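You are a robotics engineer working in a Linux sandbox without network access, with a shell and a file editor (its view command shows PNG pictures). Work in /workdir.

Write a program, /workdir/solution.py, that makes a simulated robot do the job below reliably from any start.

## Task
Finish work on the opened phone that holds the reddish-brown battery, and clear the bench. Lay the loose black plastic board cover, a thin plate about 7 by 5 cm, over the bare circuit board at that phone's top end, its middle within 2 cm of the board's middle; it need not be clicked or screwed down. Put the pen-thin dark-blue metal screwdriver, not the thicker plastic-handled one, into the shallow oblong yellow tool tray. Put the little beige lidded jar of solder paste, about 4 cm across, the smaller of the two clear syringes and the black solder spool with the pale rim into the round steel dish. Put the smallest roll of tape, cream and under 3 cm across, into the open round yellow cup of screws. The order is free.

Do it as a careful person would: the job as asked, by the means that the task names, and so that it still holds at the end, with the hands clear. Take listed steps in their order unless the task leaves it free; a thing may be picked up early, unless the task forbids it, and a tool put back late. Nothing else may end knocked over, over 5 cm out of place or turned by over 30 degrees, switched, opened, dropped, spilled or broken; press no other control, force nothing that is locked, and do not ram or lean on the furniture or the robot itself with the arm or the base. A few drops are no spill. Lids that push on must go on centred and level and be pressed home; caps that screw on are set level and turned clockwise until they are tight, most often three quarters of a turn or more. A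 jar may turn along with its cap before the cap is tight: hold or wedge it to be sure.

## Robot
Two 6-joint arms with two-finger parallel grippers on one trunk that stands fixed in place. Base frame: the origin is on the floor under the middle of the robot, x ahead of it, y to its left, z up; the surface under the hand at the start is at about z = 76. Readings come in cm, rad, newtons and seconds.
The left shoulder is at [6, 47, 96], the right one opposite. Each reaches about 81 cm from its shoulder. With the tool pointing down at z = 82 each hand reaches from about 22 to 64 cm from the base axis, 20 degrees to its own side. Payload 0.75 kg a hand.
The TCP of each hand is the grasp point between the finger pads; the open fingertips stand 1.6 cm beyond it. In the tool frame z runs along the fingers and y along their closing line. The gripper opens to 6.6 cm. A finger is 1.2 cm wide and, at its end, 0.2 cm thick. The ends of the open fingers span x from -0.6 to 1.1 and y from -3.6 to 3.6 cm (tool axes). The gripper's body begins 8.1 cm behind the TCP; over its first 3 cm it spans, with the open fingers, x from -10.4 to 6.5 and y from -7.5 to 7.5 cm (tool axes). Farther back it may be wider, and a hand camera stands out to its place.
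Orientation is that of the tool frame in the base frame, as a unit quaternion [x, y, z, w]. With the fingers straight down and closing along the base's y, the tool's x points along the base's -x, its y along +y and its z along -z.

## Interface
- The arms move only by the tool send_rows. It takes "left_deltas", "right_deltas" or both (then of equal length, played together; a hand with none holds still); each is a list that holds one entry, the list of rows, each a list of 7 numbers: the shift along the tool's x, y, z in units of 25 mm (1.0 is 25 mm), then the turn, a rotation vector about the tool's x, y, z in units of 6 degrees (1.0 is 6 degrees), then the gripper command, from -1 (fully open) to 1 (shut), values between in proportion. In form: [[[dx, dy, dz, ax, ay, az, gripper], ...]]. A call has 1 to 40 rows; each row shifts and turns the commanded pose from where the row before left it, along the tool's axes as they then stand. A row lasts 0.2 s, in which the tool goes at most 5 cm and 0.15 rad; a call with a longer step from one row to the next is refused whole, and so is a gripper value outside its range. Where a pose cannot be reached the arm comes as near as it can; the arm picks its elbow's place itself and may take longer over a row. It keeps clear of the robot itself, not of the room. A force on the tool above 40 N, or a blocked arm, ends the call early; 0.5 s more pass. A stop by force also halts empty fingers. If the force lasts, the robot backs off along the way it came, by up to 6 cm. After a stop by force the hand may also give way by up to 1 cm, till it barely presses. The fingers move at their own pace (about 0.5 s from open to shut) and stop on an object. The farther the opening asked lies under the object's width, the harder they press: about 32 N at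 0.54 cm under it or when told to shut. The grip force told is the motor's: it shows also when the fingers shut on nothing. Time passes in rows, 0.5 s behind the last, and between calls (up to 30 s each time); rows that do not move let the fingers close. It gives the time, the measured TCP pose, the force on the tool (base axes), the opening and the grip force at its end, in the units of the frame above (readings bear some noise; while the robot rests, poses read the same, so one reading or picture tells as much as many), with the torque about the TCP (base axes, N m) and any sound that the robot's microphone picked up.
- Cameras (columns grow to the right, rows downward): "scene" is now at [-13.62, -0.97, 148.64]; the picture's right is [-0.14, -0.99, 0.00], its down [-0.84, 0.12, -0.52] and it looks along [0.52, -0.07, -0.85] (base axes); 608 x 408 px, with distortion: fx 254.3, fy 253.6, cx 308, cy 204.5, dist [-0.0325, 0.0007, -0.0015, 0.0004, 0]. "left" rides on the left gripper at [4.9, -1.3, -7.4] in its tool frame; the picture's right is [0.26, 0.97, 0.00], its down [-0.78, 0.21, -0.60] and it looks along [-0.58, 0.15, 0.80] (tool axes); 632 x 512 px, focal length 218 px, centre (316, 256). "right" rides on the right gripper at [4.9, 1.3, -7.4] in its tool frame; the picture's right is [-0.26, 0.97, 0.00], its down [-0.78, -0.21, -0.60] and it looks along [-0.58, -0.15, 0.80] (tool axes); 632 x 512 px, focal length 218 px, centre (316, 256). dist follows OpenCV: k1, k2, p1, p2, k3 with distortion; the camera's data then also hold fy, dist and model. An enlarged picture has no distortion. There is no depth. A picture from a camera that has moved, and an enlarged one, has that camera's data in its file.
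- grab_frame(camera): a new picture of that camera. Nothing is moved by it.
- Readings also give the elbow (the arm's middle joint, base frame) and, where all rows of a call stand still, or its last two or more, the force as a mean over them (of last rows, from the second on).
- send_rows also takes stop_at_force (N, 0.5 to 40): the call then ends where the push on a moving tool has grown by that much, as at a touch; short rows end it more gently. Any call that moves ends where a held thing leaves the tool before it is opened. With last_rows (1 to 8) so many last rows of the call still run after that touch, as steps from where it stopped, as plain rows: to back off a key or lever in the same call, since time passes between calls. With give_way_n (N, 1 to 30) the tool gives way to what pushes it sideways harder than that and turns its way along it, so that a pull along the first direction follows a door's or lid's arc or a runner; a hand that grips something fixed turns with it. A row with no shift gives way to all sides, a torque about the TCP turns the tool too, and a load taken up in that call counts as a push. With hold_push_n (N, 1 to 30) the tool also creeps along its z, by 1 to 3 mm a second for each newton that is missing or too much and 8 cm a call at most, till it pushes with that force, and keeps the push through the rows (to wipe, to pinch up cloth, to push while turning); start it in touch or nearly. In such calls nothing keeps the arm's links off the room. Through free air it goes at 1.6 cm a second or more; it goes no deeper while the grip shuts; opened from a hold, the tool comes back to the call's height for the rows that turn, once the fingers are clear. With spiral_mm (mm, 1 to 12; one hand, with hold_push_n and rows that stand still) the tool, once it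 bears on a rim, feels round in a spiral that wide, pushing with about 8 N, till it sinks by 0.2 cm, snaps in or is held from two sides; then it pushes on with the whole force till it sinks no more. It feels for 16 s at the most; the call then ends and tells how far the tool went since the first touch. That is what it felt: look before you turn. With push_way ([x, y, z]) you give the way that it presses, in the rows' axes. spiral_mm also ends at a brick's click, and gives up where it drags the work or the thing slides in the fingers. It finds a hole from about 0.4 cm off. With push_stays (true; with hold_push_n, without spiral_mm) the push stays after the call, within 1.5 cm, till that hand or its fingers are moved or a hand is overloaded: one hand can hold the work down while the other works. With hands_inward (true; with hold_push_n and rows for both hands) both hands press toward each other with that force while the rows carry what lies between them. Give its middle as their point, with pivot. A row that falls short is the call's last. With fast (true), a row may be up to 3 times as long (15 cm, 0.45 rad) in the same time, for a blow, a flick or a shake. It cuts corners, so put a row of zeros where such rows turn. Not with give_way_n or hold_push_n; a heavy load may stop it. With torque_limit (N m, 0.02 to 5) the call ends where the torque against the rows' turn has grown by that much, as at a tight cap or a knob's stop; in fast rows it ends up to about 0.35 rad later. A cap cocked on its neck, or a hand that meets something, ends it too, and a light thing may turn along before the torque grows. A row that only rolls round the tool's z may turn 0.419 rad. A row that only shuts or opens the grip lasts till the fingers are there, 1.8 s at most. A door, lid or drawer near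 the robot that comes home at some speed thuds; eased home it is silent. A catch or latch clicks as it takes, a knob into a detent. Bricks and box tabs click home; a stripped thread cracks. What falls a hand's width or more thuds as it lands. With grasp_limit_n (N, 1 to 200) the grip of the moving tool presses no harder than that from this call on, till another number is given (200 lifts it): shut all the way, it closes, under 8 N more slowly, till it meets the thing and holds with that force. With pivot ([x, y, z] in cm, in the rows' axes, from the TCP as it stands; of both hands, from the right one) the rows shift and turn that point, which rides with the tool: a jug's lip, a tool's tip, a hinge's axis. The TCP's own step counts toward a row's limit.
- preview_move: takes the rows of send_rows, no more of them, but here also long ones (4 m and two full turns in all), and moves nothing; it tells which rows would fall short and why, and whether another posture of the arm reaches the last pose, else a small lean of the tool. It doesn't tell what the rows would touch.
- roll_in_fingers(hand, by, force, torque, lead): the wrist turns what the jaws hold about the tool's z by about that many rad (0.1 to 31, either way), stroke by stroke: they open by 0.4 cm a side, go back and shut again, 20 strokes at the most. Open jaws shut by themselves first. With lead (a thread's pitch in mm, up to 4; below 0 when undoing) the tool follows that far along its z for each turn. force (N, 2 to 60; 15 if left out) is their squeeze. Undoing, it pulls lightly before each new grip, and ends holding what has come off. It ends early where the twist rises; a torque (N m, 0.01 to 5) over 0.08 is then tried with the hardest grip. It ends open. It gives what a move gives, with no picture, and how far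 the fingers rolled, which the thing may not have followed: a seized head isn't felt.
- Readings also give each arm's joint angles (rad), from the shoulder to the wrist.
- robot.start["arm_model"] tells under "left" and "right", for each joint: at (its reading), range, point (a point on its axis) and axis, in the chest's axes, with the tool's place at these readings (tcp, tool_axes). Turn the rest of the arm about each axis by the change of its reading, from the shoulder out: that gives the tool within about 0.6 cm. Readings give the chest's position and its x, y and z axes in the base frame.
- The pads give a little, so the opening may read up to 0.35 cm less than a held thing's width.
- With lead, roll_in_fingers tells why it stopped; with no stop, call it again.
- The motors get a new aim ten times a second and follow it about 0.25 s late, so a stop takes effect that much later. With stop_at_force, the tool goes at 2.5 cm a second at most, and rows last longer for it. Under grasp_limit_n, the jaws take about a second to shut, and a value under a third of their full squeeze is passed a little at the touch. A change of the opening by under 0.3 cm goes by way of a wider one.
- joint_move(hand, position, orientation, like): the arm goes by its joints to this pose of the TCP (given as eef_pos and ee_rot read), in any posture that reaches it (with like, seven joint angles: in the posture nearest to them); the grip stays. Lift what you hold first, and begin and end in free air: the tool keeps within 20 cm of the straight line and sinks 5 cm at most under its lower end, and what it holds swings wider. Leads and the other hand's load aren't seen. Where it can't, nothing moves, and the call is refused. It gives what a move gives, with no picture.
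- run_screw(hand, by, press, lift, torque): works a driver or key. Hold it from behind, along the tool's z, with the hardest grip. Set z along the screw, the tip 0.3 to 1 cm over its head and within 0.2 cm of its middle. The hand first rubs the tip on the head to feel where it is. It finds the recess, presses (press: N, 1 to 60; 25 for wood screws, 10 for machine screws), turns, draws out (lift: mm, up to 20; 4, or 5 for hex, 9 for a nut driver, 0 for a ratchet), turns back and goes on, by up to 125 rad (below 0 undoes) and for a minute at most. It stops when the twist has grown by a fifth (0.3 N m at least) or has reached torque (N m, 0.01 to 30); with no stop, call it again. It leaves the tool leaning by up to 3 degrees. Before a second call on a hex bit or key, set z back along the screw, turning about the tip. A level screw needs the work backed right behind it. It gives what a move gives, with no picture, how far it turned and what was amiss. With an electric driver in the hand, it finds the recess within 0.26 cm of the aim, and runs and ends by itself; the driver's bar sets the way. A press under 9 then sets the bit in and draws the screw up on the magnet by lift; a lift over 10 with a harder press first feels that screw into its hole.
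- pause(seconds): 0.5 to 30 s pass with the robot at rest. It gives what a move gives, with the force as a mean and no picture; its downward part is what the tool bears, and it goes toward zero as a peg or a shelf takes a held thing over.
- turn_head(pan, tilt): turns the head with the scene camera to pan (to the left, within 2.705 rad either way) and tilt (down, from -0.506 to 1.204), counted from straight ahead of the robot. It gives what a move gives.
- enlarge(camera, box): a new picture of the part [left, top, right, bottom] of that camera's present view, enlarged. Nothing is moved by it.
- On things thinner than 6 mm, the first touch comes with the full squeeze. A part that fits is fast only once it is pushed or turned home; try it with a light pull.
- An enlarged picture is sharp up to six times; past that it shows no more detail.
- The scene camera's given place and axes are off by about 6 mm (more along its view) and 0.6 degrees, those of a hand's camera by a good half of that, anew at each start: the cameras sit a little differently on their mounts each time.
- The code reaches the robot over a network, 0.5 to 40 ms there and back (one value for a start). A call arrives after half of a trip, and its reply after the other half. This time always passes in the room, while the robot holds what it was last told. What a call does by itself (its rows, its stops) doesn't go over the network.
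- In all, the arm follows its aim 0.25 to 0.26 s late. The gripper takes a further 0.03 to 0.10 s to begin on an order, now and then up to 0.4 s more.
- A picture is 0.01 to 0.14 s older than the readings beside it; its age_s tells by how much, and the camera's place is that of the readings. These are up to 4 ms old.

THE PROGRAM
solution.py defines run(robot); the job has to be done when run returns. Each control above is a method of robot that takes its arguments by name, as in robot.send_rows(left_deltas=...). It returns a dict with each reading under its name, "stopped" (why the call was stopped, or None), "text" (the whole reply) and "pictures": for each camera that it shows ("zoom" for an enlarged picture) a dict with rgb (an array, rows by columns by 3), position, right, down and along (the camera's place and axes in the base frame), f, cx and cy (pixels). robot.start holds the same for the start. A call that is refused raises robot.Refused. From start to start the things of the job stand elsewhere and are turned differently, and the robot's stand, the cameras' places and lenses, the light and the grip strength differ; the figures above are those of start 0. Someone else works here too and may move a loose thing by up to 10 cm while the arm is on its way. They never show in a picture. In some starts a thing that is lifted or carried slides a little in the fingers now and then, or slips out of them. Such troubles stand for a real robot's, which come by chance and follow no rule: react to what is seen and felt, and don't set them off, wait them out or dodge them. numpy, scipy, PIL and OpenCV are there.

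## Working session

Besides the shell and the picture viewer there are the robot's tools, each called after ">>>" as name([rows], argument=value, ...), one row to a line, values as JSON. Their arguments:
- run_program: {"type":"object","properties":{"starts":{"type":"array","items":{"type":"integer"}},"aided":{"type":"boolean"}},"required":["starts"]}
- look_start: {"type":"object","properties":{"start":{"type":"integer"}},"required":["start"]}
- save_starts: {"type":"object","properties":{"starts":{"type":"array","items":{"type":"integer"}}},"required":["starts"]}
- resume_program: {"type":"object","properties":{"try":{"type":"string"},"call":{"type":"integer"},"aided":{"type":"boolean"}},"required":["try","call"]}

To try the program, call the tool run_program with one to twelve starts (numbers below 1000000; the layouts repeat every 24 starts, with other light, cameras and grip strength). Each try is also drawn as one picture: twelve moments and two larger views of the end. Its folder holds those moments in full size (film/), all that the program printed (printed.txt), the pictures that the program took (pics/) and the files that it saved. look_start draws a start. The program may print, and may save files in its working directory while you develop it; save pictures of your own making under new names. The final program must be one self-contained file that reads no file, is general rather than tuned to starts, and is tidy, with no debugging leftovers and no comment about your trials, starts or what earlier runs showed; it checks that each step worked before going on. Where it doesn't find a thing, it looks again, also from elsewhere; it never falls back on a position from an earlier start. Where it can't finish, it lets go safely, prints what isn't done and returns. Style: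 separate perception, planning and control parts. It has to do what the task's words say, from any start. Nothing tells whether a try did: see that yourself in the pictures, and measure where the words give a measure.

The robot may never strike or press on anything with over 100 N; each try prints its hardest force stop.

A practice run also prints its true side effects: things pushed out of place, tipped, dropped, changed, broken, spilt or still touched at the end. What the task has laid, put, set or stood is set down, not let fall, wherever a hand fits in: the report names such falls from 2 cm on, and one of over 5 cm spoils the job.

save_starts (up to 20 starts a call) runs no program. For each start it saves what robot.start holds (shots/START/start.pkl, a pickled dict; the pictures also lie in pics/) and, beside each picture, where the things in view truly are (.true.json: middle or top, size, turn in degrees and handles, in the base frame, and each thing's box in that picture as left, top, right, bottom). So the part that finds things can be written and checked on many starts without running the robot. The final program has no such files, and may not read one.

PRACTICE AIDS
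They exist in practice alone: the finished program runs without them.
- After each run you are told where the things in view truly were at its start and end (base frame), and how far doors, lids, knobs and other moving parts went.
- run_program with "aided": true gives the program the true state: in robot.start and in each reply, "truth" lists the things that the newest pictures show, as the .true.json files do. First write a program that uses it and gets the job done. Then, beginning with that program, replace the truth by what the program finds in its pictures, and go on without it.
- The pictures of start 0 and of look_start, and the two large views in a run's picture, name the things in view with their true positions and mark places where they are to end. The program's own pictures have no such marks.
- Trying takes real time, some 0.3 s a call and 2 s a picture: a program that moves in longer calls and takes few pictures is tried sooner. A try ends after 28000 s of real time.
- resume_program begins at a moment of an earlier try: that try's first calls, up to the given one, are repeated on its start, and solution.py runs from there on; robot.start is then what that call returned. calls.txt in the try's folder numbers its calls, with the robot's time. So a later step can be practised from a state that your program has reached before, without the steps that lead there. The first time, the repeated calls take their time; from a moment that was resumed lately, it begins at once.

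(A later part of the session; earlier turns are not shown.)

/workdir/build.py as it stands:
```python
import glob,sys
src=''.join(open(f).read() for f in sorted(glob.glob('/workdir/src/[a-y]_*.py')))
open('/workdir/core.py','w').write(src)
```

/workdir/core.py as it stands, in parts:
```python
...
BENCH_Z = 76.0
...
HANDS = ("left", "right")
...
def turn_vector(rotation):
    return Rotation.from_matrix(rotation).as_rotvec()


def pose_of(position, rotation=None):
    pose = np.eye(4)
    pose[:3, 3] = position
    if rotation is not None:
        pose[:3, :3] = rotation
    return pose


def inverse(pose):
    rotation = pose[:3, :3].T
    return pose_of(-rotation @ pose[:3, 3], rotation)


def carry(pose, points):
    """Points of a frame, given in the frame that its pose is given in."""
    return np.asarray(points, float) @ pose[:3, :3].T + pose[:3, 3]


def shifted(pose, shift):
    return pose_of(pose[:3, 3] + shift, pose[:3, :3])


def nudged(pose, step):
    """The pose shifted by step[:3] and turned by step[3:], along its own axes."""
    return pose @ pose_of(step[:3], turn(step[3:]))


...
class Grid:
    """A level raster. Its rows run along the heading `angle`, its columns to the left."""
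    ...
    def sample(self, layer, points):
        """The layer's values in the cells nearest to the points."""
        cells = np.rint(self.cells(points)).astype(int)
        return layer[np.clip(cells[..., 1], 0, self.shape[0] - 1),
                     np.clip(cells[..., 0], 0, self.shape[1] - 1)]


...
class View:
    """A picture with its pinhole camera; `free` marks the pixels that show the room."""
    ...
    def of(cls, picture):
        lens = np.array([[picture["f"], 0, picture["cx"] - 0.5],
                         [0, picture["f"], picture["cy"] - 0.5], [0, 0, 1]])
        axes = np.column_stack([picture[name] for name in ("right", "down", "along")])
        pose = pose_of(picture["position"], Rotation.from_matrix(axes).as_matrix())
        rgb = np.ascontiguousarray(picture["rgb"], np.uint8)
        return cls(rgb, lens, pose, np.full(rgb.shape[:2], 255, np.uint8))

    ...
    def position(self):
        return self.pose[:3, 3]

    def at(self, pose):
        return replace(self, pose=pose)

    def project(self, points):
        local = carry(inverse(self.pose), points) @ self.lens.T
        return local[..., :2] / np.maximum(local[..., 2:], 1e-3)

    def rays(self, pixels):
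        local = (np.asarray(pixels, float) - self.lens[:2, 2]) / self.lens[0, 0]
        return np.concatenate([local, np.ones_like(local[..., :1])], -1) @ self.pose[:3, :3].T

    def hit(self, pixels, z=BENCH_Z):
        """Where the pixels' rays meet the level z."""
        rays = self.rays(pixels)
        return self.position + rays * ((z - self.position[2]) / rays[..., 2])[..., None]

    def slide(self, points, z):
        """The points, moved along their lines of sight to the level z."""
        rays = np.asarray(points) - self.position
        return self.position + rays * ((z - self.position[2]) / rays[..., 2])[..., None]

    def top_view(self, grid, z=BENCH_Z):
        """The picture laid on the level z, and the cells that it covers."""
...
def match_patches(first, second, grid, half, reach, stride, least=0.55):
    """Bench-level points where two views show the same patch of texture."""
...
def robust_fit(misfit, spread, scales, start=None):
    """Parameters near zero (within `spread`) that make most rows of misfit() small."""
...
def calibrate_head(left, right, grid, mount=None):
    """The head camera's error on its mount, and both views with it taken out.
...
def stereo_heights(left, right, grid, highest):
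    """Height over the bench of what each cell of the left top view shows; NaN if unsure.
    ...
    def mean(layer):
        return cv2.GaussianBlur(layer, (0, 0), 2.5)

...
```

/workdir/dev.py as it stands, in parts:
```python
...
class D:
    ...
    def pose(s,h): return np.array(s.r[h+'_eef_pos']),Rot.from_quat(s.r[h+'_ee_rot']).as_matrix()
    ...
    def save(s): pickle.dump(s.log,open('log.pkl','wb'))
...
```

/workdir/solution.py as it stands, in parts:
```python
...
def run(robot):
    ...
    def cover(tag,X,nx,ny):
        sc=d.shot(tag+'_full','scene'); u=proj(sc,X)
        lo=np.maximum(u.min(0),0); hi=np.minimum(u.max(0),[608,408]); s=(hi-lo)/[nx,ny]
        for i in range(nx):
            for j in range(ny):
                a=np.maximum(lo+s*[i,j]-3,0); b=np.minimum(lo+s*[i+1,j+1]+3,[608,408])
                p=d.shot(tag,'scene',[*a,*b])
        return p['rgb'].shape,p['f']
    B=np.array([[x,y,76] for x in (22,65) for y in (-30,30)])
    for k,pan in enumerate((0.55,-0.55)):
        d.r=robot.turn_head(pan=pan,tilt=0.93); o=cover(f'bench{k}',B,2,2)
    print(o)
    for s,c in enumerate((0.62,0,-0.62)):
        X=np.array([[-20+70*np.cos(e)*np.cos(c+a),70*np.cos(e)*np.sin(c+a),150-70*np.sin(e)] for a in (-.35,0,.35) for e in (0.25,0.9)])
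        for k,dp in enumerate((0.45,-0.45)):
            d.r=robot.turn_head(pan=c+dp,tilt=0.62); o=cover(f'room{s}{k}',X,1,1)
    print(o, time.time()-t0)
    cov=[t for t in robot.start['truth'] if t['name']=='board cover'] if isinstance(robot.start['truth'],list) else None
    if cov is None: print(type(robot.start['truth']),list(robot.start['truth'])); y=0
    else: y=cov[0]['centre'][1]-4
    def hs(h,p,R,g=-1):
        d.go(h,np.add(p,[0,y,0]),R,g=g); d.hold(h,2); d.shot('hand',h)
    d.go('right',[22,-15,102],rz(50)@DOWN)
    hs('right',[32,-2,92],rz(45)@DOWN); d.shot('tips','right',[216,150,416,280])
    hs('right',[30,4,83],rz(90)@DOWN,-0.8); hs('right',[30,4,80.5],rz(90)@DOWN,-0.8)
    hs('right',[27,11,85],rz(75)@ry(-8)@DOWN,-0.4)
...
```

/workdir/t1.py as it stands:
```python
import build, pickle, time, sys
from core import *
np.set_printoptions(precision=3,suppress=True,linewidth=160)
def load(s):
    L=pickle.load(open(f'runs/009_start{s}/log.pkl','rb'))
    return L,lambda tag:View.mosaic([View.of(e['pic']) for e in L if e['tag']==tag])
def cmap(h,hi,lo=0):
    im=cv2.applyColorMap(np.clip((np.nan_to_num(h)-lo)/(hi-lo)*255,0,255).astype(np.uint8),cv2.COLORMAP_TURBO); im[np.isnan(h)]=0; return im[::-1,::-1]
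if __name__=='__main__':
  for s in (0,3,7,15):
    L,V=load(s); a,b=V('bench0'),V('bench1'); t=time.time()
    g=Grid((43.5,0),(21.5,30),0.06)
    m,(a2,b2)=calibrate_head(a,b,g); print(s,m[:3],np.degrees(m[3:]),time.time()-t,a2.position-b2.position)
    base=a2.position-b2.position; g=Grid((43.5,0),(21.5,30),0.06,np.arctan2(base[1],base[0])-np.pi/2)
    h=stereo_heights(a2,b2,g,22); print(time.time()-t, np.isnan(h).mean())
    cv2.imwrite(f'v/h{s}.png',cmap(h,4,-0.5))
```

View /workdir/v/a.png

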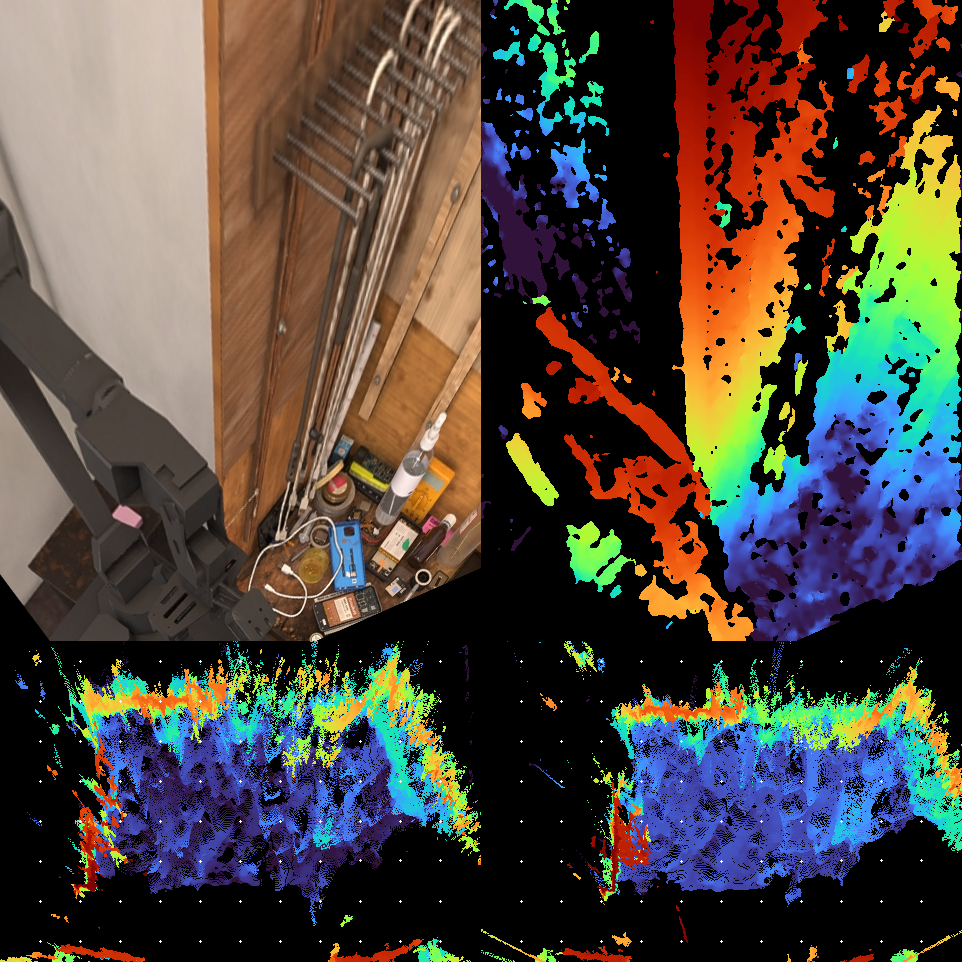

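```bash
cd /workdir; cat > t3.py <<'E'
from t1 import *
s=15
L,V=load(s); a,b=V('bench0'),V('bench1')
m,(a,b)=calibrate_head(a,b,Grid((43.5,0),(21.5,30),0.06))
def crop(v,c,z,half,ang=0,n=300):
    g=Grid(c,(half,half),2*half/n,np.radians(ang)); im=np.ascontiguousarray(v.top_view(g,z)[0][::-1,::-1,::-1])[:n,:n].copy()
    for k in range(-int(half),int(half)+1):
        u=int(n/2+k/g.step); cv2.line(im,(u,0),(u,5),(0,255,255)); cv2.line(im,(0,u),(5,u),(0,255,255))
    cv2.drawMarker(im,(n//2,n//2),(0,255,0),cv2.MARKER_CROSS,7); return im
r1=[crop(a,(30,4),76.2,4.5),crop(a,(26.5,12),78.9,3),crop(a,(36.4,.35),77.1,3),crop(a,(54.6,.9),78.3,3)]
r2=[crop(a,(40.2,.4),76.5,6,-22),crop(a,(50.3,.3),77.4,4.5),crop(a,(41.8,-8.6),77.4,6),crop(a,(41.2,23.7),79.4,5)]
r3=[crop(a,(38.8,10.8),76.8,9,-35),crop(a,(27.8,-5.5),79.5,6.5),crop(a,(27.8,-5.5),76.1,6.5),crop(a,(41.2,23.7),76.2,5)]
cv2.imwrite('v/a.png',np.vstack([np.hstack(r) for r in (r1,r2,r3)]))
E
python3 t3.py
```

```text
(no output)
```

View /workdir/v/a.png

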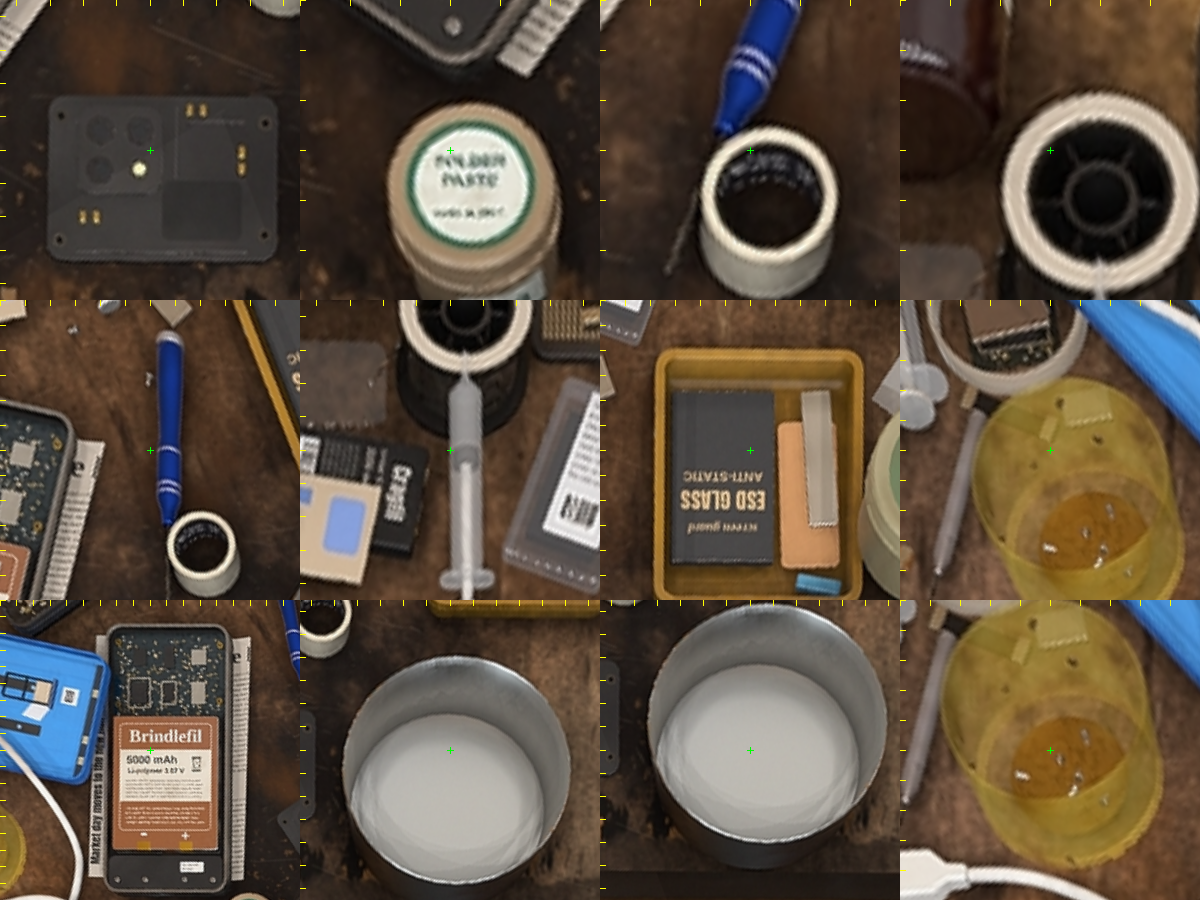

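```bash
cd /workdir; cat > t4.py <<'E'
from t1 import *
ims=[]
for s,idx in ((0,(0,2)),(3,(0,1))):
    L,V=load(s); T=[e for e in L if e['tag']=='tips']; row=[]
    for i in idx:
        e=T[i]; h=e['cam']; v=View.of(e['pic']); r=e['r']
        tool=pose_of(r[h+'_eef_pos'],Rotation.from_quat(r[h+'_ee_rot']).as_matrix()); gap=r[h+'_finger_gap']
        print(h,gap,(inverse(tool)@v.pose).round(4)[:3].tolist(),v.lens.round(1)[:2].tolist(),v.rgb.shape)
        im=(255*(v.rgb/255.)**0.55).astype(np.uint8)[:400,:632].copy()
        for sg in (1,-1):
            for x in (-0.6,0,0.6):
                for z in (0,1.6):
                    u=v.project(carry(tool,[x,sg*gap/2,z])); cv2.circle(im,tuple(np.rint(u).astype(int)),2,(0,255,0) if z else (255,0,0),-1)
        row.append(im)
    ims.append(np.hstack(row))
cv2.imwrite('v/a.png',np.vstack(ims)[...,::-1])
E
python3 t4.py
```

```text
right 6.59 [[-0.2561, -0.776, -0.5763, 4.8422], [0.9666, -0.2052, -0.1533, 1.3142], [0.0006, -0.5964, 0.8027, -7.49]] [[687.9, 0.0, 315.5], [0.0, 687.9, 385.1]] (512, 632, 3)
left 6.58 [[0.2533, -0.7763, -0.5772, 4.9438], [0.9674, 0.2023, 0.1525, -1.3038], [-0.0016, -0.597, 0.8023, -7.3645]] [[687.9, 0.0, 315.5], [0.0, 687.9, 385.1]] (512, 632, 3)
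right 6.6 [[-0.2579, -0.7757, -0.576, 4.8288], [0.9662, -0.2068, -0.1541, 1.2473], [0.0005, -0.5962, 0.8028, -7.4535]] [[687.9, 0.0, 315.5], [0.0, 687.9, 385.1]] (512, 632, 3)
right 2.29 [[-0.2569, -0.7754, -0.5769, 4.8271], [0.9664, -0.2046, -0.1553, 1.2897], [0.0024, -0.5974, 0.8019, -7.4518]] [[687.9, 0.0, 315.5], [0.0, 687.9, 385.1]] (512, 632, 3)
```

View /workdir/v/a.png

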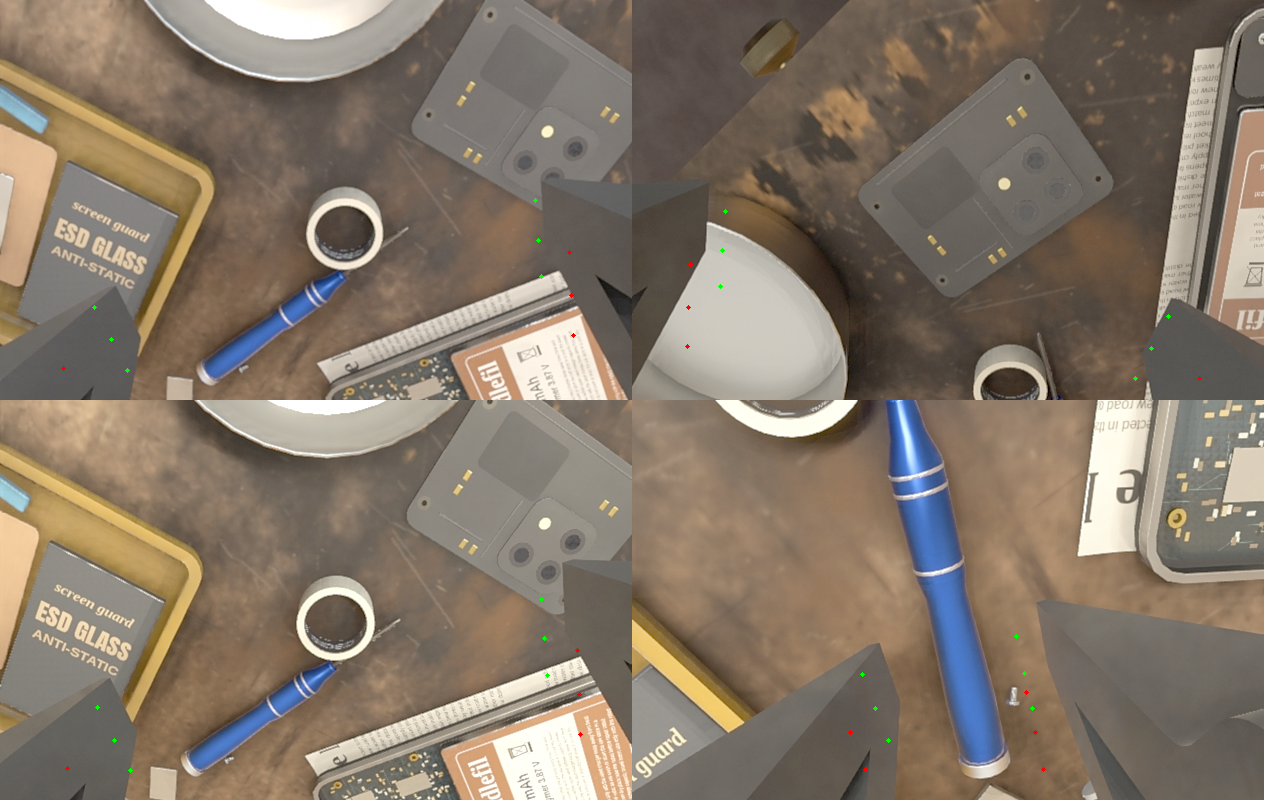

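```bash
cd /workdir; cat > src/c_edges.py <<'E'
class Edges:
    """Scores lines in space by the colour steps that a view shows across them."""

    def __init__(self, view, blur=0.9):
        self.view = view
        smooth = cv2.GaussianBlur(np.sqrt(view.rgb.astype(np.float32) + 4), (0, 0), blur)
        self.steps = [cv2.Sobel(smooth, cv2.CV_32F, *order, scale=blur / 8) * (view.free > 0)[..., None]
                      for order in ((1, 0), (0, 1))]

    def strength(self, pieces):
        """Mean edge strength (0 to 1) of short pieces, given as (..., count, 2 ends, 3)."""
        ends = self.view.project(pieces).astype(np.float32)
        middle, along = ends.mean(-2), ends[..., 1, :] - ends[..., 0, :]
        along /= np.linalg.norm(along, axis=-1, keepdims=True) + 1e-9
        where = middle.reshape(-1, middle.shape[-2], 2)
        right, down = (cv2.remap(step, where, None, cv2.INTER_LINEAR).reshape(*middle.shape[:-1], 3)
                       for step in self.steps)
        across = np.linalg.norm(right * along[..., 1:] - down * along[..., :1], axis=-1)
        lengthwise = np.linalg.norm(right * along[..., :1] + down * along[..., 1:], axis=-1)
        clean = np.maximum(across - lengthwise, 0)
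        return (clean / (clean + 0.5)).mean(-1)


def pieces_of(corners, spacing=0.15):
    """A line through the corners, cut into short pieces."""
    cut = []
    for start, end in zip(corners[:-1], corners[1:]):
        count = int(np.ceil(np.linalg.norm(np.subtract(end, start)) / spacing))
        points = np.linspace(start, end, count + 1)
        cut.append(np.stack([points[:-1], points[1:]], 1))
    return np.concatenate(cut)


def climb(score, reach, step):
    """The parameters within `reach` of zero with the best score: a raster, then finer ones."""
    best, reach, step = np.zeros(len(reach)), np.array(reach, float), np.array(step, float)
    for _ in range(4):
        axes = [np.arange(-round(far / by), round(far / by) + 1) * by for far, by in zip(reach, step)]
        trials = best + np.stack(np.meshgrid(*axes, indexing="ij"), -1).reshape(-1, len(best))
        scores = np.concatenate([score(part) for part in np.array_split(trials, len(trials) // 500 + 1)])
        best = trials[np.argmax(scores)]
        reach, step = np.minimum(reach, step), step / 2
    return best, scores.max()


E
cat > t5.py <<'E'
from t1 import *
D=[]
for s in range(40):
    r=pickle.load(open(f'shots/{s}/start.pkl','rb'))
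    for h in HANDS:
        v=View.of(r['pictures'][h]); tool=pose_of(r[h+'_eef_pos'],Rotation.from_quat(r[h+'_ee_rot']).as_matrix())
        D.append([h,v.at(inverse(tool)@v.pose),r[h+'_finger_gap']])
mount={}
for h in HANDS:
    P=[v.pose for hh,v,g in D if hh==h]; mount[h]=pose_of(np.mean([p[:3,3] for p in P],0),Rotation.from_matrix([p[:3,:3] for p in P]).mean().as_matrix()); print(h,mount[h].round(4).tolist(),np.std([p[:3,3] for p in P],0))
for d in D: d[1]=d[1].at(mount[d[0]]); d.append(Edges(d[1]))
v=D[1][1]
def tri(a,b):
    ra,rb=v.rays(a),v.rays(b)*[1,-1,1]; pa,pb=v.position,v.position*[1,-1,1]
    t=np.linalg.lstsq(np.c_[ra,-rb],pb-pa,rcond=None)[0]; return (pa+ra*t[0]+pb+rb*t[1])/2
im=np.hstack([np.mean([d[1].rgb for d in D if d[0]==h],0) for h in HANDS]); im=(255*(im/255)**.5).astype(np.uint8)
if __name__=='__main__':
    cv2.imwrite('v/a.png',cv2.resize(im[150:450,632+100:632+560,::-1],None,fx=2.5,fy=2.5,interpolation=cv2.INTER_CUBIC))
E
python3 t5.py
```

```text
left [[0.2563, -0.7757, -0.5767, 4.8523], [0.9666, 0.2057, 0.1529, -1.2983], [-0.0, -0.5966, 0.8025, -7.3512], [0.0, 0.0, 0.0, 1.0]] [0.074 0.062 0.017]
right [[-0.2561, -0.7756, -0.5769, 4.8545], [0.9666, -0.2053, -0.1531, 1.2836], [0.0003, -0.5969, 0.8023, -7.4615], [0.0, 0.0, 0.0, 1.0]] [0.028 0.022 0.024]
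```

View /workdir/v/a.png

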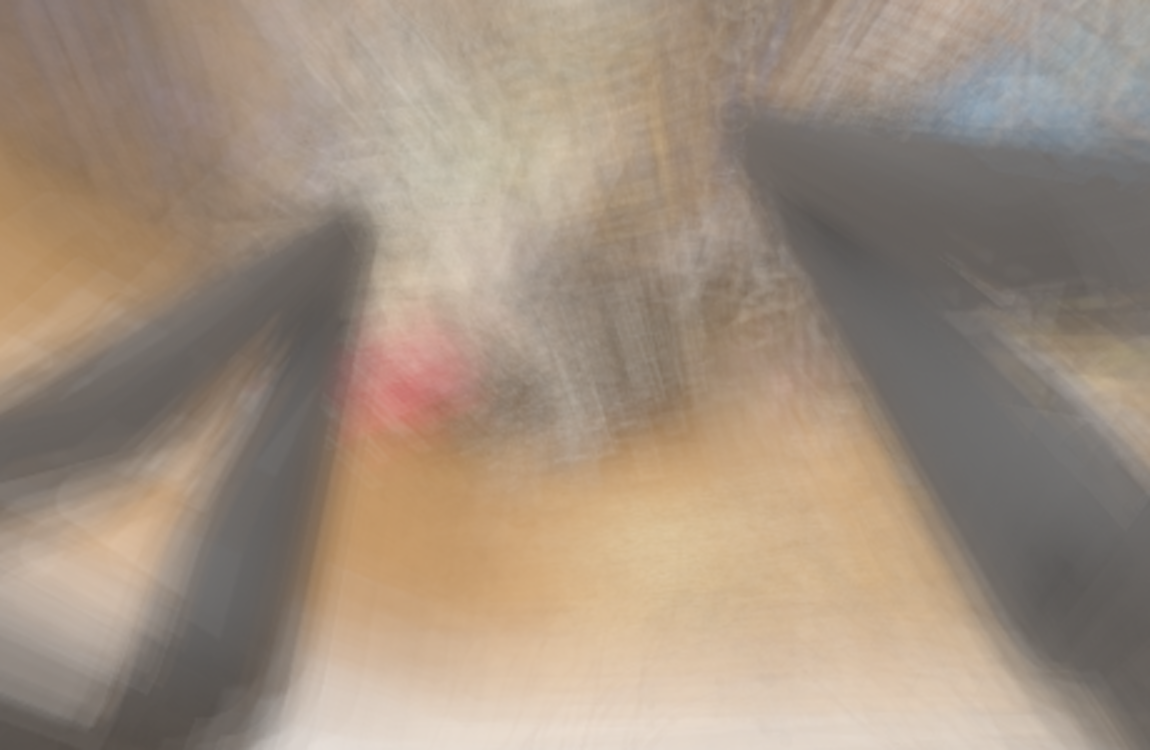

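```bash
cd /workdir; cat > t6.py <<'E'
from t5 import *
M={h:pose_of([4.85,s*1.3,-7.4],mount[h][:3,:3]) for h,s in (('left',-1),('right',1))}
for d in D: d[3].view=d[1]=d[1].at(M[d[0]])
v=D[1][1]
A=tri((396,195),(240,232)); K=tri((398,214),(249,245)); print(A,K)
def onplane(px,y): r=v.rays(px); return v.position+r*(y-v.position[1])/r[1]
def line(a1,a2,b1,b2):
    n1=np.cross(v.rays(a1),v.rays(a2)); n2=np.cross(v.rays(b1),v.rays(b2))*[1,-1,1]; d=np.cross(n1,n2); return d/d[2]
F=K-3.5*line((398,214),(508,406),(249,245),(210,430)); T=A-2.5*line((396,195),(560,211),(240,232),(100,315)); print(F,T)
V=np.array([T,A,K,F])
def pcs(V,gap):
    out=[]
    for a,b,n in zip(V[:-1],V[1:],(30,12,30)):
        p=np.linspace(a,b,n+1); out.append(np.stack([p[:-1],p[1:]],1))
    P=np.concatenate(out)+[0,gap/2-3.3,0]; return np.concatenate([P,P*[1,-1,1]])
for it in range(4):
    S=[];sc=[]
    for h,vv,g,E in D:
        P=pcs(V,g); b,s=climb(lambda t:E.strength(P+t[:,None,None,:]),[.7,.7,.7],[.07,.07,.1]); S.append(b); sc.append(s)
    S=np.array(S); sc=np.array(sc); mu=np.median(S,0); print('mu',mu,'sd',S.std(0),'score',sc.mean(),sc.min(), 'L/R',np.median(S[::2],0),np.median(S[1::2],0))
    V=V+mu; S-=mu
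    def f(x):
        W=V+x.reshape(4,3)*0.03
        return -np.mean([d[3].strength((pcs(W,d[2])+t)[None])[0] for d,t in zip(D,S)])+1e-4*x@x
    r=optimize.minimize(f,np.zeros(12),method='L-BFGS-B',options=dict(eps=0.15,maxiter=25)); V=V+r.x.reshape(4,3)*0.03; print(V,-r.fun)
print(np.sort(sc).round(2)); print(np.abs(S).max(0))
ims=[]
for i in np.argsort(sc)[[0,1,2,40]]:
    h,vv,g,E=D[i]; im=cv2.resize((255*(vv.rgb/255.)**.6).astype(np.uint8),None,fx=1.5,fy=1.5)
    for u in vv.project(pcs(V,g)+S[i])[::3,0]: cv2.circle(im,tuple(np.rint(u*1.5+.25).astype(int)),1,(0,255,0),-1)
    ims.append(im[240:560,170:800])
cv2.imwrite('v/a.png',np.vstack([np.hstack(ims[:2]),np.hstack(ims[2:])])[...,::-1])
E
time python3 t6.py
```

```text
left [[0.2563, -0.7757, -0.5767, 4.8523], [0.9666, 0.2057, 0.1529, -1.2983], [-0.0, -0.5966, 0.8025, -7.3512], [0.0, 0.0, 0.0, 1.0]] [0.074 0.062 0.017]
right [[-0.2561, -0.7756, -0.5769, 4.8545], [0.9666, -0.2053, -0.1531, 1.2836], [0.0003, -0.5969, 0.8023, -7.4615], [0.0, 0.0, 0.0, 1.0]] [0.028 0.022 0.024]
[0.377 3.859 2.09 ] [-0.79   4.02   2.536]
[-2.072  4.39  -0.964] [ 0.654  5.599 -0.41 ]
mu [-0.114  0.118  0.619] sd [0.297 0.316 0.309] score 0.4231165 0.2791219 L/R [-0.092  0.162  0.656] [-0.123  0.109  0.594]
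[[ 0.559  5.675  0.209]
 [ 0.275  3.8    2.778]
 [-0.964  3.928  3.149]
 [-2.261  4.299 -0.374]] 0.3428363620497215
mu [-0.018  0.004  0.225] sd [0.339 0.285 0.369] score 0.5160922 0.39061967 L/R [-0.039  0.144  0.238] [ 0.057 -0.114  0.206]
[[ 0.561  5.659  0.476]
 [ 0.209  3.869  3.058]
 [-1.044  3.937  3.3  ]
 [-2.257  4.26  -0.148]] 0.5303837188065333
mu [-0.009  0.    -0.025] sd [0.347 0.296 0.401] score 0.54514205 0.3817922 L/R [-0.022  0.162 -0.013] [ 0.031 -0.118 -0.056]
[[ 0.558  5.651  0.452]
 [ 0.197  3.875  3.036]
 [-1.062  3.937  3.256]
 [-2.263  4.253 -0.176]] 0.5457100475944658
mu [0. 0. 0.] sd [0.346 0.293 0.4  ] score 0.54638195 0.38220942 L/R [-0.004  0.162  0.013] [ 0.039 -0.118 -0.025]
[[ 0.558  5.651  0.452]
 [ 0.197  3.875  3.036]
 [-1.062  3.937  3.256]
 [-2.263  4.253 -0.176]] 0.5463860034792579
[0.38 0.42 0.45 0.46 0.47 0.47 0.47 0.48 0.48 0.48 0.49 0.49 0.5  0.51 0.51 0.51 0.51 0.52 0.52 0.52 0.52 0.52 0.52 0.52 0.52 0.53 0.53 0.53 0.53 0.53 0.53
 0.53 0.53 0.53 0.53 0.53 0.54 0.54 0.54 0.55 0.55 0.55 0.55 0.55 0.55 0.56 0.56 0.56 0.56 0.57 0.57 0.57 0.57 0.57 0.58 0.58 0.58 0.58 0.58 0.58 0.58 0.59
 0.59 0.59 0.59 0.59 0.6  0.6  0.6  0.6  0.6  0.61 0.61 0.61 0.61 0.61 0.63 0.63 0.64 0.66]
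[0.744 0.735 0.875]
real	6m33.282s
user	6m36.137s
sys	0m1.236s
```

View /workdir/v/a.png

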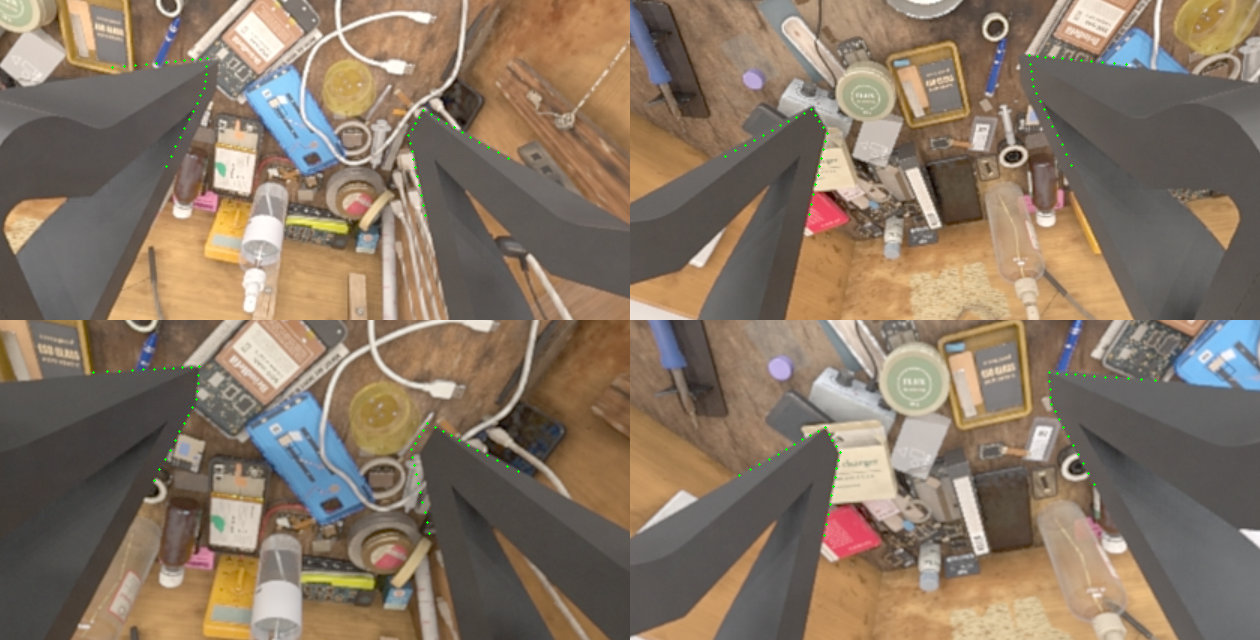

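```bash
cd /workdir; cat > t7.py <<'E'
from t1 import *
Rm={'left':np.array([[0.2563,-0.7757,-0.5767],[0.9666,0.2057,0.1529],[0,-0.5966,0.8025]]),'right':np.array([[-0.2563,-0.7757,-0.5767],[0.9666,-0.2057,-0.1529],[0,-0.5966,0.8025]])}
M={h:pose_of([4.85,s*1.3,-7.4],Rotation.from_matrix(Rm[h]).as_matrix()) for h,s in (('left',-1),('right',1))}
V=np.array([[0.558,5.651,0.452],[0.197,3.875,3.036],[-1.062,3.937,3.256],[-2.263,4.253,-0.176]])
C=np.array([4.85,0,-7.4])
def pcs(V,gap):
    out=[]
    for a,b,n in zip(V[:-1],V[1:],(30,12,30)):
        p=np.linspace(a,b,n+1); out.append(np.stack([p[:-1],p[1:]],1))
    P=np.concatenate(out)+[0,gap/2-3.3,0]; return np.concatenate([P,P*[1,-1,1]])
for run in ('009_start0','009_start3','009_start7','009_start15'):
    L=pickle.load(open(f'runs/{run}/log.pkl','rb'))
    D=[(Edges(View.of(e['pic']).at(M['right'])),e['r']['right_finger_gap']) for e in L if e['tag']=='hand' and e['cam']=='right']
    out=[]
    for k in (0.8,0.83,0.86,0.89,0.92):
        W=C+k*(V-C); PP=[pcs(W,g) for E,g in D]
        b,s=climb(lambda t:E0.strength(PP[0]+t[:,None,None,:]),[.7,.7,.7],[.1,.1,.14]) if (E0:=D[0][0]) else 0
        b2,s=climb(lambda t:np.mean([E.strength(P+b+t[:,None,None,:]) for (E,g),P in zip(D,PP)],0),[.15,.15,.2],[.05,.05,.07]); out.append((k,(b+b2).round(2).tolist(),round(float(s),3)))
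    print(run,out)
for k in (0.83,0.86): print(C+k*(V-C))
E
time python3 t7.py
```

```text
009_start0 [(0.8, [-0.12, 0.27, 0.44], 0.419), (0.83, [-0.18, 0.22, 0.56], 0.485), (0.86, [-0.24, 0.19, 0.69], 0.475), (0.89, [-0.3, 0.14, 0.79], 0.434), (0.92, [-0.32, 0.08, 0.8], 0.382)]
009_start3 [(0.8, [0.21, 0.46, 0.06], 0.438), (0.83, [0.19, 0.43, 0.11], 0.532), (0.86, [0.12, 0.38, 0.26], 0.532), (0.89, [0.09, 0.36, 0.34], 0.478), (0.92, [0.07, 0.31, 0.37], 0.423)]
009_start7 [(0.8, [0.18, 0.33, -0.32], 0.424), (0.83, [0.18, 0.27, -0.34], 0.516), (0.86, [0.12, 0.22, -0.25], 0.505), (0.89, [0.08, 0.2, -0.19], 0.46), (0.92, [0.08, 0.14, -0.24], 0.4)]
009_start15 [(0.8, [-0.44, 0.18, 0.21], 0.396), (0.83, [-0.53, 0.11, 0.37], 0.48), (0.86, [-0.61, 0.06, 0.49], 0.478), (0.89, [-0.68, 0.02, 0.57], 0.43), (0.92, [-0.75, 0.0, 0.67], 0.363)]
[[ 1.288  4.69  -0.883]
 [ 0.988  3.216  1.262]
 [-0.057  3.268  1.444]
 [-1.054  3.53  -1.404]]
[[ 1.159  4.86  -0.647]
 [ 0.848  3.333  1.575]
 [-0.234  3.386  1.764]
 [-1.267  3.658 -1.187]]
real	0m26.659s
user	0m26.097s
sys	0m0.349s
```

```bash
cd /workdir; cat > src/d_hand.py <<'E'
# ======================================================================================
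# Perception: the hand cameras
# ======================================================================================

# What a hand camera sees of the finger on the tool's +y side when the fingers are shut:
# up its outer edge to the tip, along the tip, and back down its inner edge.
FINGER_OUTLINE = np.array([[1.23, 1.46, -0.78], [0.93, -0.03, 1.40],
                           [-0.13, 0.02, 1.58], [-1.15, 0.29, -1.31]])


def finger_outlines(gap):
    one = FINGER_OUTLINE + [0, gap / 2, 0]
    return one, one * [1, -1, 1]


def calibrate_hand_camera(view, tool, gap):
    """The camera's true pose in the tool frame, from where its view shows the fingers."""
    mount = inverse(tool) @ view.pose
    edges = Edges(view.at(mount))
    pieces = np.concatenate([pieces_of(outline, 0.08) for outline in finger_outlines(gap)])
    shift, strength = climb(lambda trials: edges.strength(pieces + trials[:, None, None]),
                            reach=[0.9, 0.9, 1.0], step=[0.09, 0.09, 0.125])
    return shifted(mount, -shift), strength


def without_fingers(view, mount, gap):
    """The hand view with the fingers and the gripper's rail masked."""
    free = view.free.copy()
    for outline in finger_outlines(gap):
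        outer, apex, kink, inner = view.at(mount).project(outline)
        corners = np.array([apex + 12 * (outer - apex), apex, kink, kink + 12 * (inner - kink)])
        cv2.fillPoly(free, [np.rint(corners).astype(np.int32)], 0)
    free[int(0.85 * len(free)):] = 0
    return replace(view, free=cv2.erode(free, np.ones((7, 7), np.uint8)))


def register(view, survey, sure):
    """The hand view at its camera's true pose in the survey's frame; None if it won't match.

    `sure` tells that the pose which the view comes with is already good to some millimetres.
    """
    above = view.position[2] - BENCH_Z
    middle = view.hit(view.lens[:2, 2] * [1, 0.6])
    half = np.clip(above, 10, 20)
    fine = max(0.055, above / 260)
    passes = [(1.5 * fine, 9, 14, (6, 3, 1.5)), (fine, 4, 11, (1.5, 0.8, 0.5))]
    if not sure:
        passes.insert(0, (2.5 * fine, 24, 12, (30, 15, 8, 4, 2)))
    spread = np.array([1.0, 1.0, 1.0, 0.06, 0.06, 0.06])
    for step, reach, stride, scales in passes:
        grid = Grid(middle, (half + reach * step,) * 2, step)
        here, there = match_patches(survey.view, view, grid, 10, reach, stride, 0.5)
        heights = survey.seen_height(here)
        keep = heights < 2.5
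        if keep.sum() < 20:
            return None
        bare = heights[keep] < 0.2
        points = survey.view.slide(here[keep], BENCH_Z + np.where(bare, 0, heights[keep]))
        pixels, trust = view.project(there[keep]), np.where(bare, 1, 0.4)[:, None]

        def misfit(error):
            return trust * (view.at(nudged(view.pose, error)).project(points) - pixels)

        error = robust_fit(misfit, spread, scales)
        agreeing = np.sum(np.linalg.norm(misfit(error), axis=1) < 0.8)
        view = view.at(nudged(view.pose, error))
    register.info = (int(keep.sum()), int(bare.sum()), int(agreeing))
    return view if agreeing >= max(20, 0.3 * keep.sum()) else None


E
cat > t8.py <<'E'
from t1 import *
class S:
    def __init__(s,a,g,h): s.view=a; s.g=g; s.h=h
    def seen_height(s,p): return s.g.sample(s.h,p)
def tool(r,h): return pose_of(r[h+'_eef_pos'],Rotation.from_quat(r[h+'_ee_rot']).as_matrix())
for s in (0,3,7,15):
    L,V=load(s); a,b=V('bench0'),V('bench1')
    m,(a,b)=calibrate_head(a,b,Grid((43.5,0),(21.5,30),0.06))
    base=a.position-b.position; g=Grid((43.5,0),(21.5,30),0.06,np.arctan2(base[1],base[0])-np.pi/2)
    sv=S(a,g,stereo_heights(a,b,g,22)); r0=pickle.load(open(f'shots/{s}/start.pkl','rb'))
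    mounts={}; given={}
    for h in HANDS:
        v=View.of(r0['pictures'][h]); given[h]=inverse(tool(r0,h))@v.pose
        mounts[h],st=calibrate_hand_camera(v,tool(r0,h),r0[h+'_finger_gap']); print(s,h,mounts[h][:3,3]-given[h][:3,3],st)
    for e in L:
        if e['tag']!='hand': continue
        h=e['cam']; v=View.of(e['pic']); T=v.pose@inverse(given[h]); t=time.time()
        v=without_fingers(v.at(T@mounts[h]),mounts[h],e['r'][h+'_finger_gap'])
        w=register(v,sv,False)
        if w is None: print('fail',register.info); continue
        Tt=w.pose@inverse(mounts[h])
        if s in(0,7): print(h[0],T[:3,3].round(1),register.info,'d',(Tt[:3,3]-T[:3,3]).round(2),'rotW',np.degrees(turn_vector(Tt[:3,:3]@T[:3,:3].T)).round(1),'rotT',np.degrees(turn_vector(T[:3,:3].T@Tt[:3,:3])).round(1),round(time.time()-t,1))
E
time python3 t8.py
```

```text
0 left [-0.09   0.09   0.094] 0.5853284
0 right [ 0.225 -0.191 -0.562] 0.46858075
r [31.8 -2.  92.3] (456, 264, 353) d [-0.33 -0.07 -0.32] rotW [-1.7  0.2 -2.3] rotT [1.  1.4 2.3] 0.4
r [30.2  4.1 83.3] (527, 365, 388) d [-0.41 -0.19 -0.22] rotW [-1.2  0.  -2.1] rotT [0.  1.2 2.1] 0.4
r [30.3  4.2 81.4] (473, 359, 330) d [-0.42 -0.18 -0.19] rotW [-1.3  0.1 -2.2] rotT [-0.1  1.3  2.1] 0.4
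r [27.2 11.  85.3] (633, 449, 509) d [-0.3  -0.22 -0.24] rotW [-1.3  0.4 -2.3] rotT [0.3 1.4 2.2] 0.4
r [40.7 -0.5 83.1] (462, 309, 313) d [-0.63 -0.14 -0.28] rotW [-1.4  0.8 -2. ] rotT [1.6 0.1 2. ] 0.4
r [41.  -0.2 81.8] (447, 297, 283) d [-0.65 -0.16 -0.25] rotW [-1.3  0.9 -2. ] rotT [1.5 0.2 2. ] 0.4
r [48.7 -1.1 81.9] (359, 283, 235) d [-0.81 -0.01 -0.33] rotW [-0.6  1.2 -2. ] rotT [0.4 1.3 2. ] 0.3
r [51.7 -1.  83. ] (287, 217, 148) d [-0.89  0.07 -0.43] rotW [-0.2  1.7 -1.6] rotT [0.1 1.3 1.9] 0.3
r [41.7 -8.4 84.2] (273, 203, 166) d [-0.61  0.   -0.22] rotW [-1.5  0.6 -2. ] rotT [0.9 1.3 2. ] 0.4
r [28.1 -7.2 85.1] (439, 340, 346) d [-0.36 -0.13 -0.19] rotW [-1.6  0.2 -2. ] rotT [1.2 1.  2. ] 0.4
l [27.7  6.2 90.3] (571, 362, 469) d [-0.96 -0.02 -0.07] rotW [-3.7  4.   5.7] rotT [ 5.3 -1.1 -5.8] 0.5
l [29.9  4.  82.4] (573, 347, 411) d [-0.86  0.03  0.01] rotW [-4.   3.6  6.4] rotT [ 3.6 -3.9 -6.4] 0.4
l [26.8 11.1 83. ] (701, 556, 526) d [-0.98 -0.04 -0.02] rotW [-3.4  3.   7. ] rotT [ 4.5 -1.4 -6.9] 0.5
3 left [-0.36   0.461  0.094] 0.5723538
3 right [-0.09  -0.383 -0.203] 0.52032787
7 left [ 0.067 -0.146 -0.562] 0.5525016
7 right [-0.146 -0.248  0.297] 0.65901244
r [31.8 -7.2 92.3] (447, 303, 348) d [-0.13 -0.41  0.14] rotW [ 1.3  2.4 -2.3] rotT [-2.6  0.7  2.3] 0.5
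r [30.2 -1.1 83.2] (596, 473, 444) d [-0.1  -0.39  0.16] rotW [ 0.8  2.4 -2.5] rotT [-2.4 -0.7  2.5] 0.5
r [30.3 -0.9 81.2] (482, 397, 328) d [-0.1  -0.39  0.15] rotW [ 0.8  2.4 -2.6] rotT [-2.3 -0.7  2.6] 0.3
r [27.3  5.8 85.3] (583, 440, 482) d [ 0.03 -0.38  0.2 ] rotW [ 0.9  2.7 -2.2] rotT [-2.5 -0.1  2.6] 0.5
r [40.8 -5.7 83.5] (431, 331, 337) d [ 0.   -0.43  0.13] rotW [ 1.8  1.8 -2.4] rotT [-1.1  2.   2.6] 0.4
r [41.2 -5.3 81.7] (350, 272, 281) d [ 0.02 -0.45  0.13] rotW [ 1.8  1.7 -2.4] rotT [-1.1  1.8  2.7] 0.4
r [48.7 -6.1 82.3] (339, 263, 213) d [ 0.14 -0.66  0.09] rotW [ 1.9  2.2 -2.4] rotT [-1.7  0.2  3.3] 0.3
r [51.7 -6.  83.3] (246, 178, 120) d [ 0.29 -0.8   0.09] rotW [ 2.   2.1 -2.3] rotT [-0.9  0.   3.6] 0.3
r [ 41.8 -13.4  84.5] (284, 236, 193) d [-0.11 -0.43  0.04] rotW [ 1.7  2.  -2.5] rotT [-2.5  0.9  2.4] 0.4
r [ 28.2 -12.2  85.2] (406, 312, 316) d [-0.2  -0.37  0.13] rotW [ 1.3  2.  -2.9] rotT [-2.1  1.2  2.8] 0.4
l [27.7  1.  90.4] (515, 340, 439) d [-0.14 -0.    0.2 ] rotW [-1.8  2.9  0.2] rotT [ 3.4 -0.1 -0.3] 0.4
l [29.8 -1.  82.5] (571, 371, 434) d [-0.05 -0.02  0.14] rotW [-1.8  2.8  0.5] rotT [ 2.8 -1.8 -0.5] 0.4
l [26.8  6.1 82.9] (670, 543, 537) d [-0.12 -0.02  0.14] rotW [-1.7  2.6  1.1] rotT [ 3.1 -0.2 -1. ] 0.5
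15 left [ 0.383  0.    -0.375] 0.5260799
15 right [ 0.551 -0.09  -0.359] 0.56882554
real	0m36.901s
user	0m37.635s
sys	0m1.201s
```

```bash
cd /workdir; python3 - <<'E'
s=open('solution.py').read()
s=s.replace("cover(f'room{s}{k}',X,1,1)","cover(f'room{s}{k}',X,2,2)")
s=s[:s.index("    cov=[")]+"""    pickle.dump(robot.start,open('start.pkl','wb'))
    d.save()
"""
s=s.replace("    print(o)\n","").replace("    print(o, time.time()-t0)\n","")
open('solution.py','w').write(s)
E
```

```text
(no output)
```

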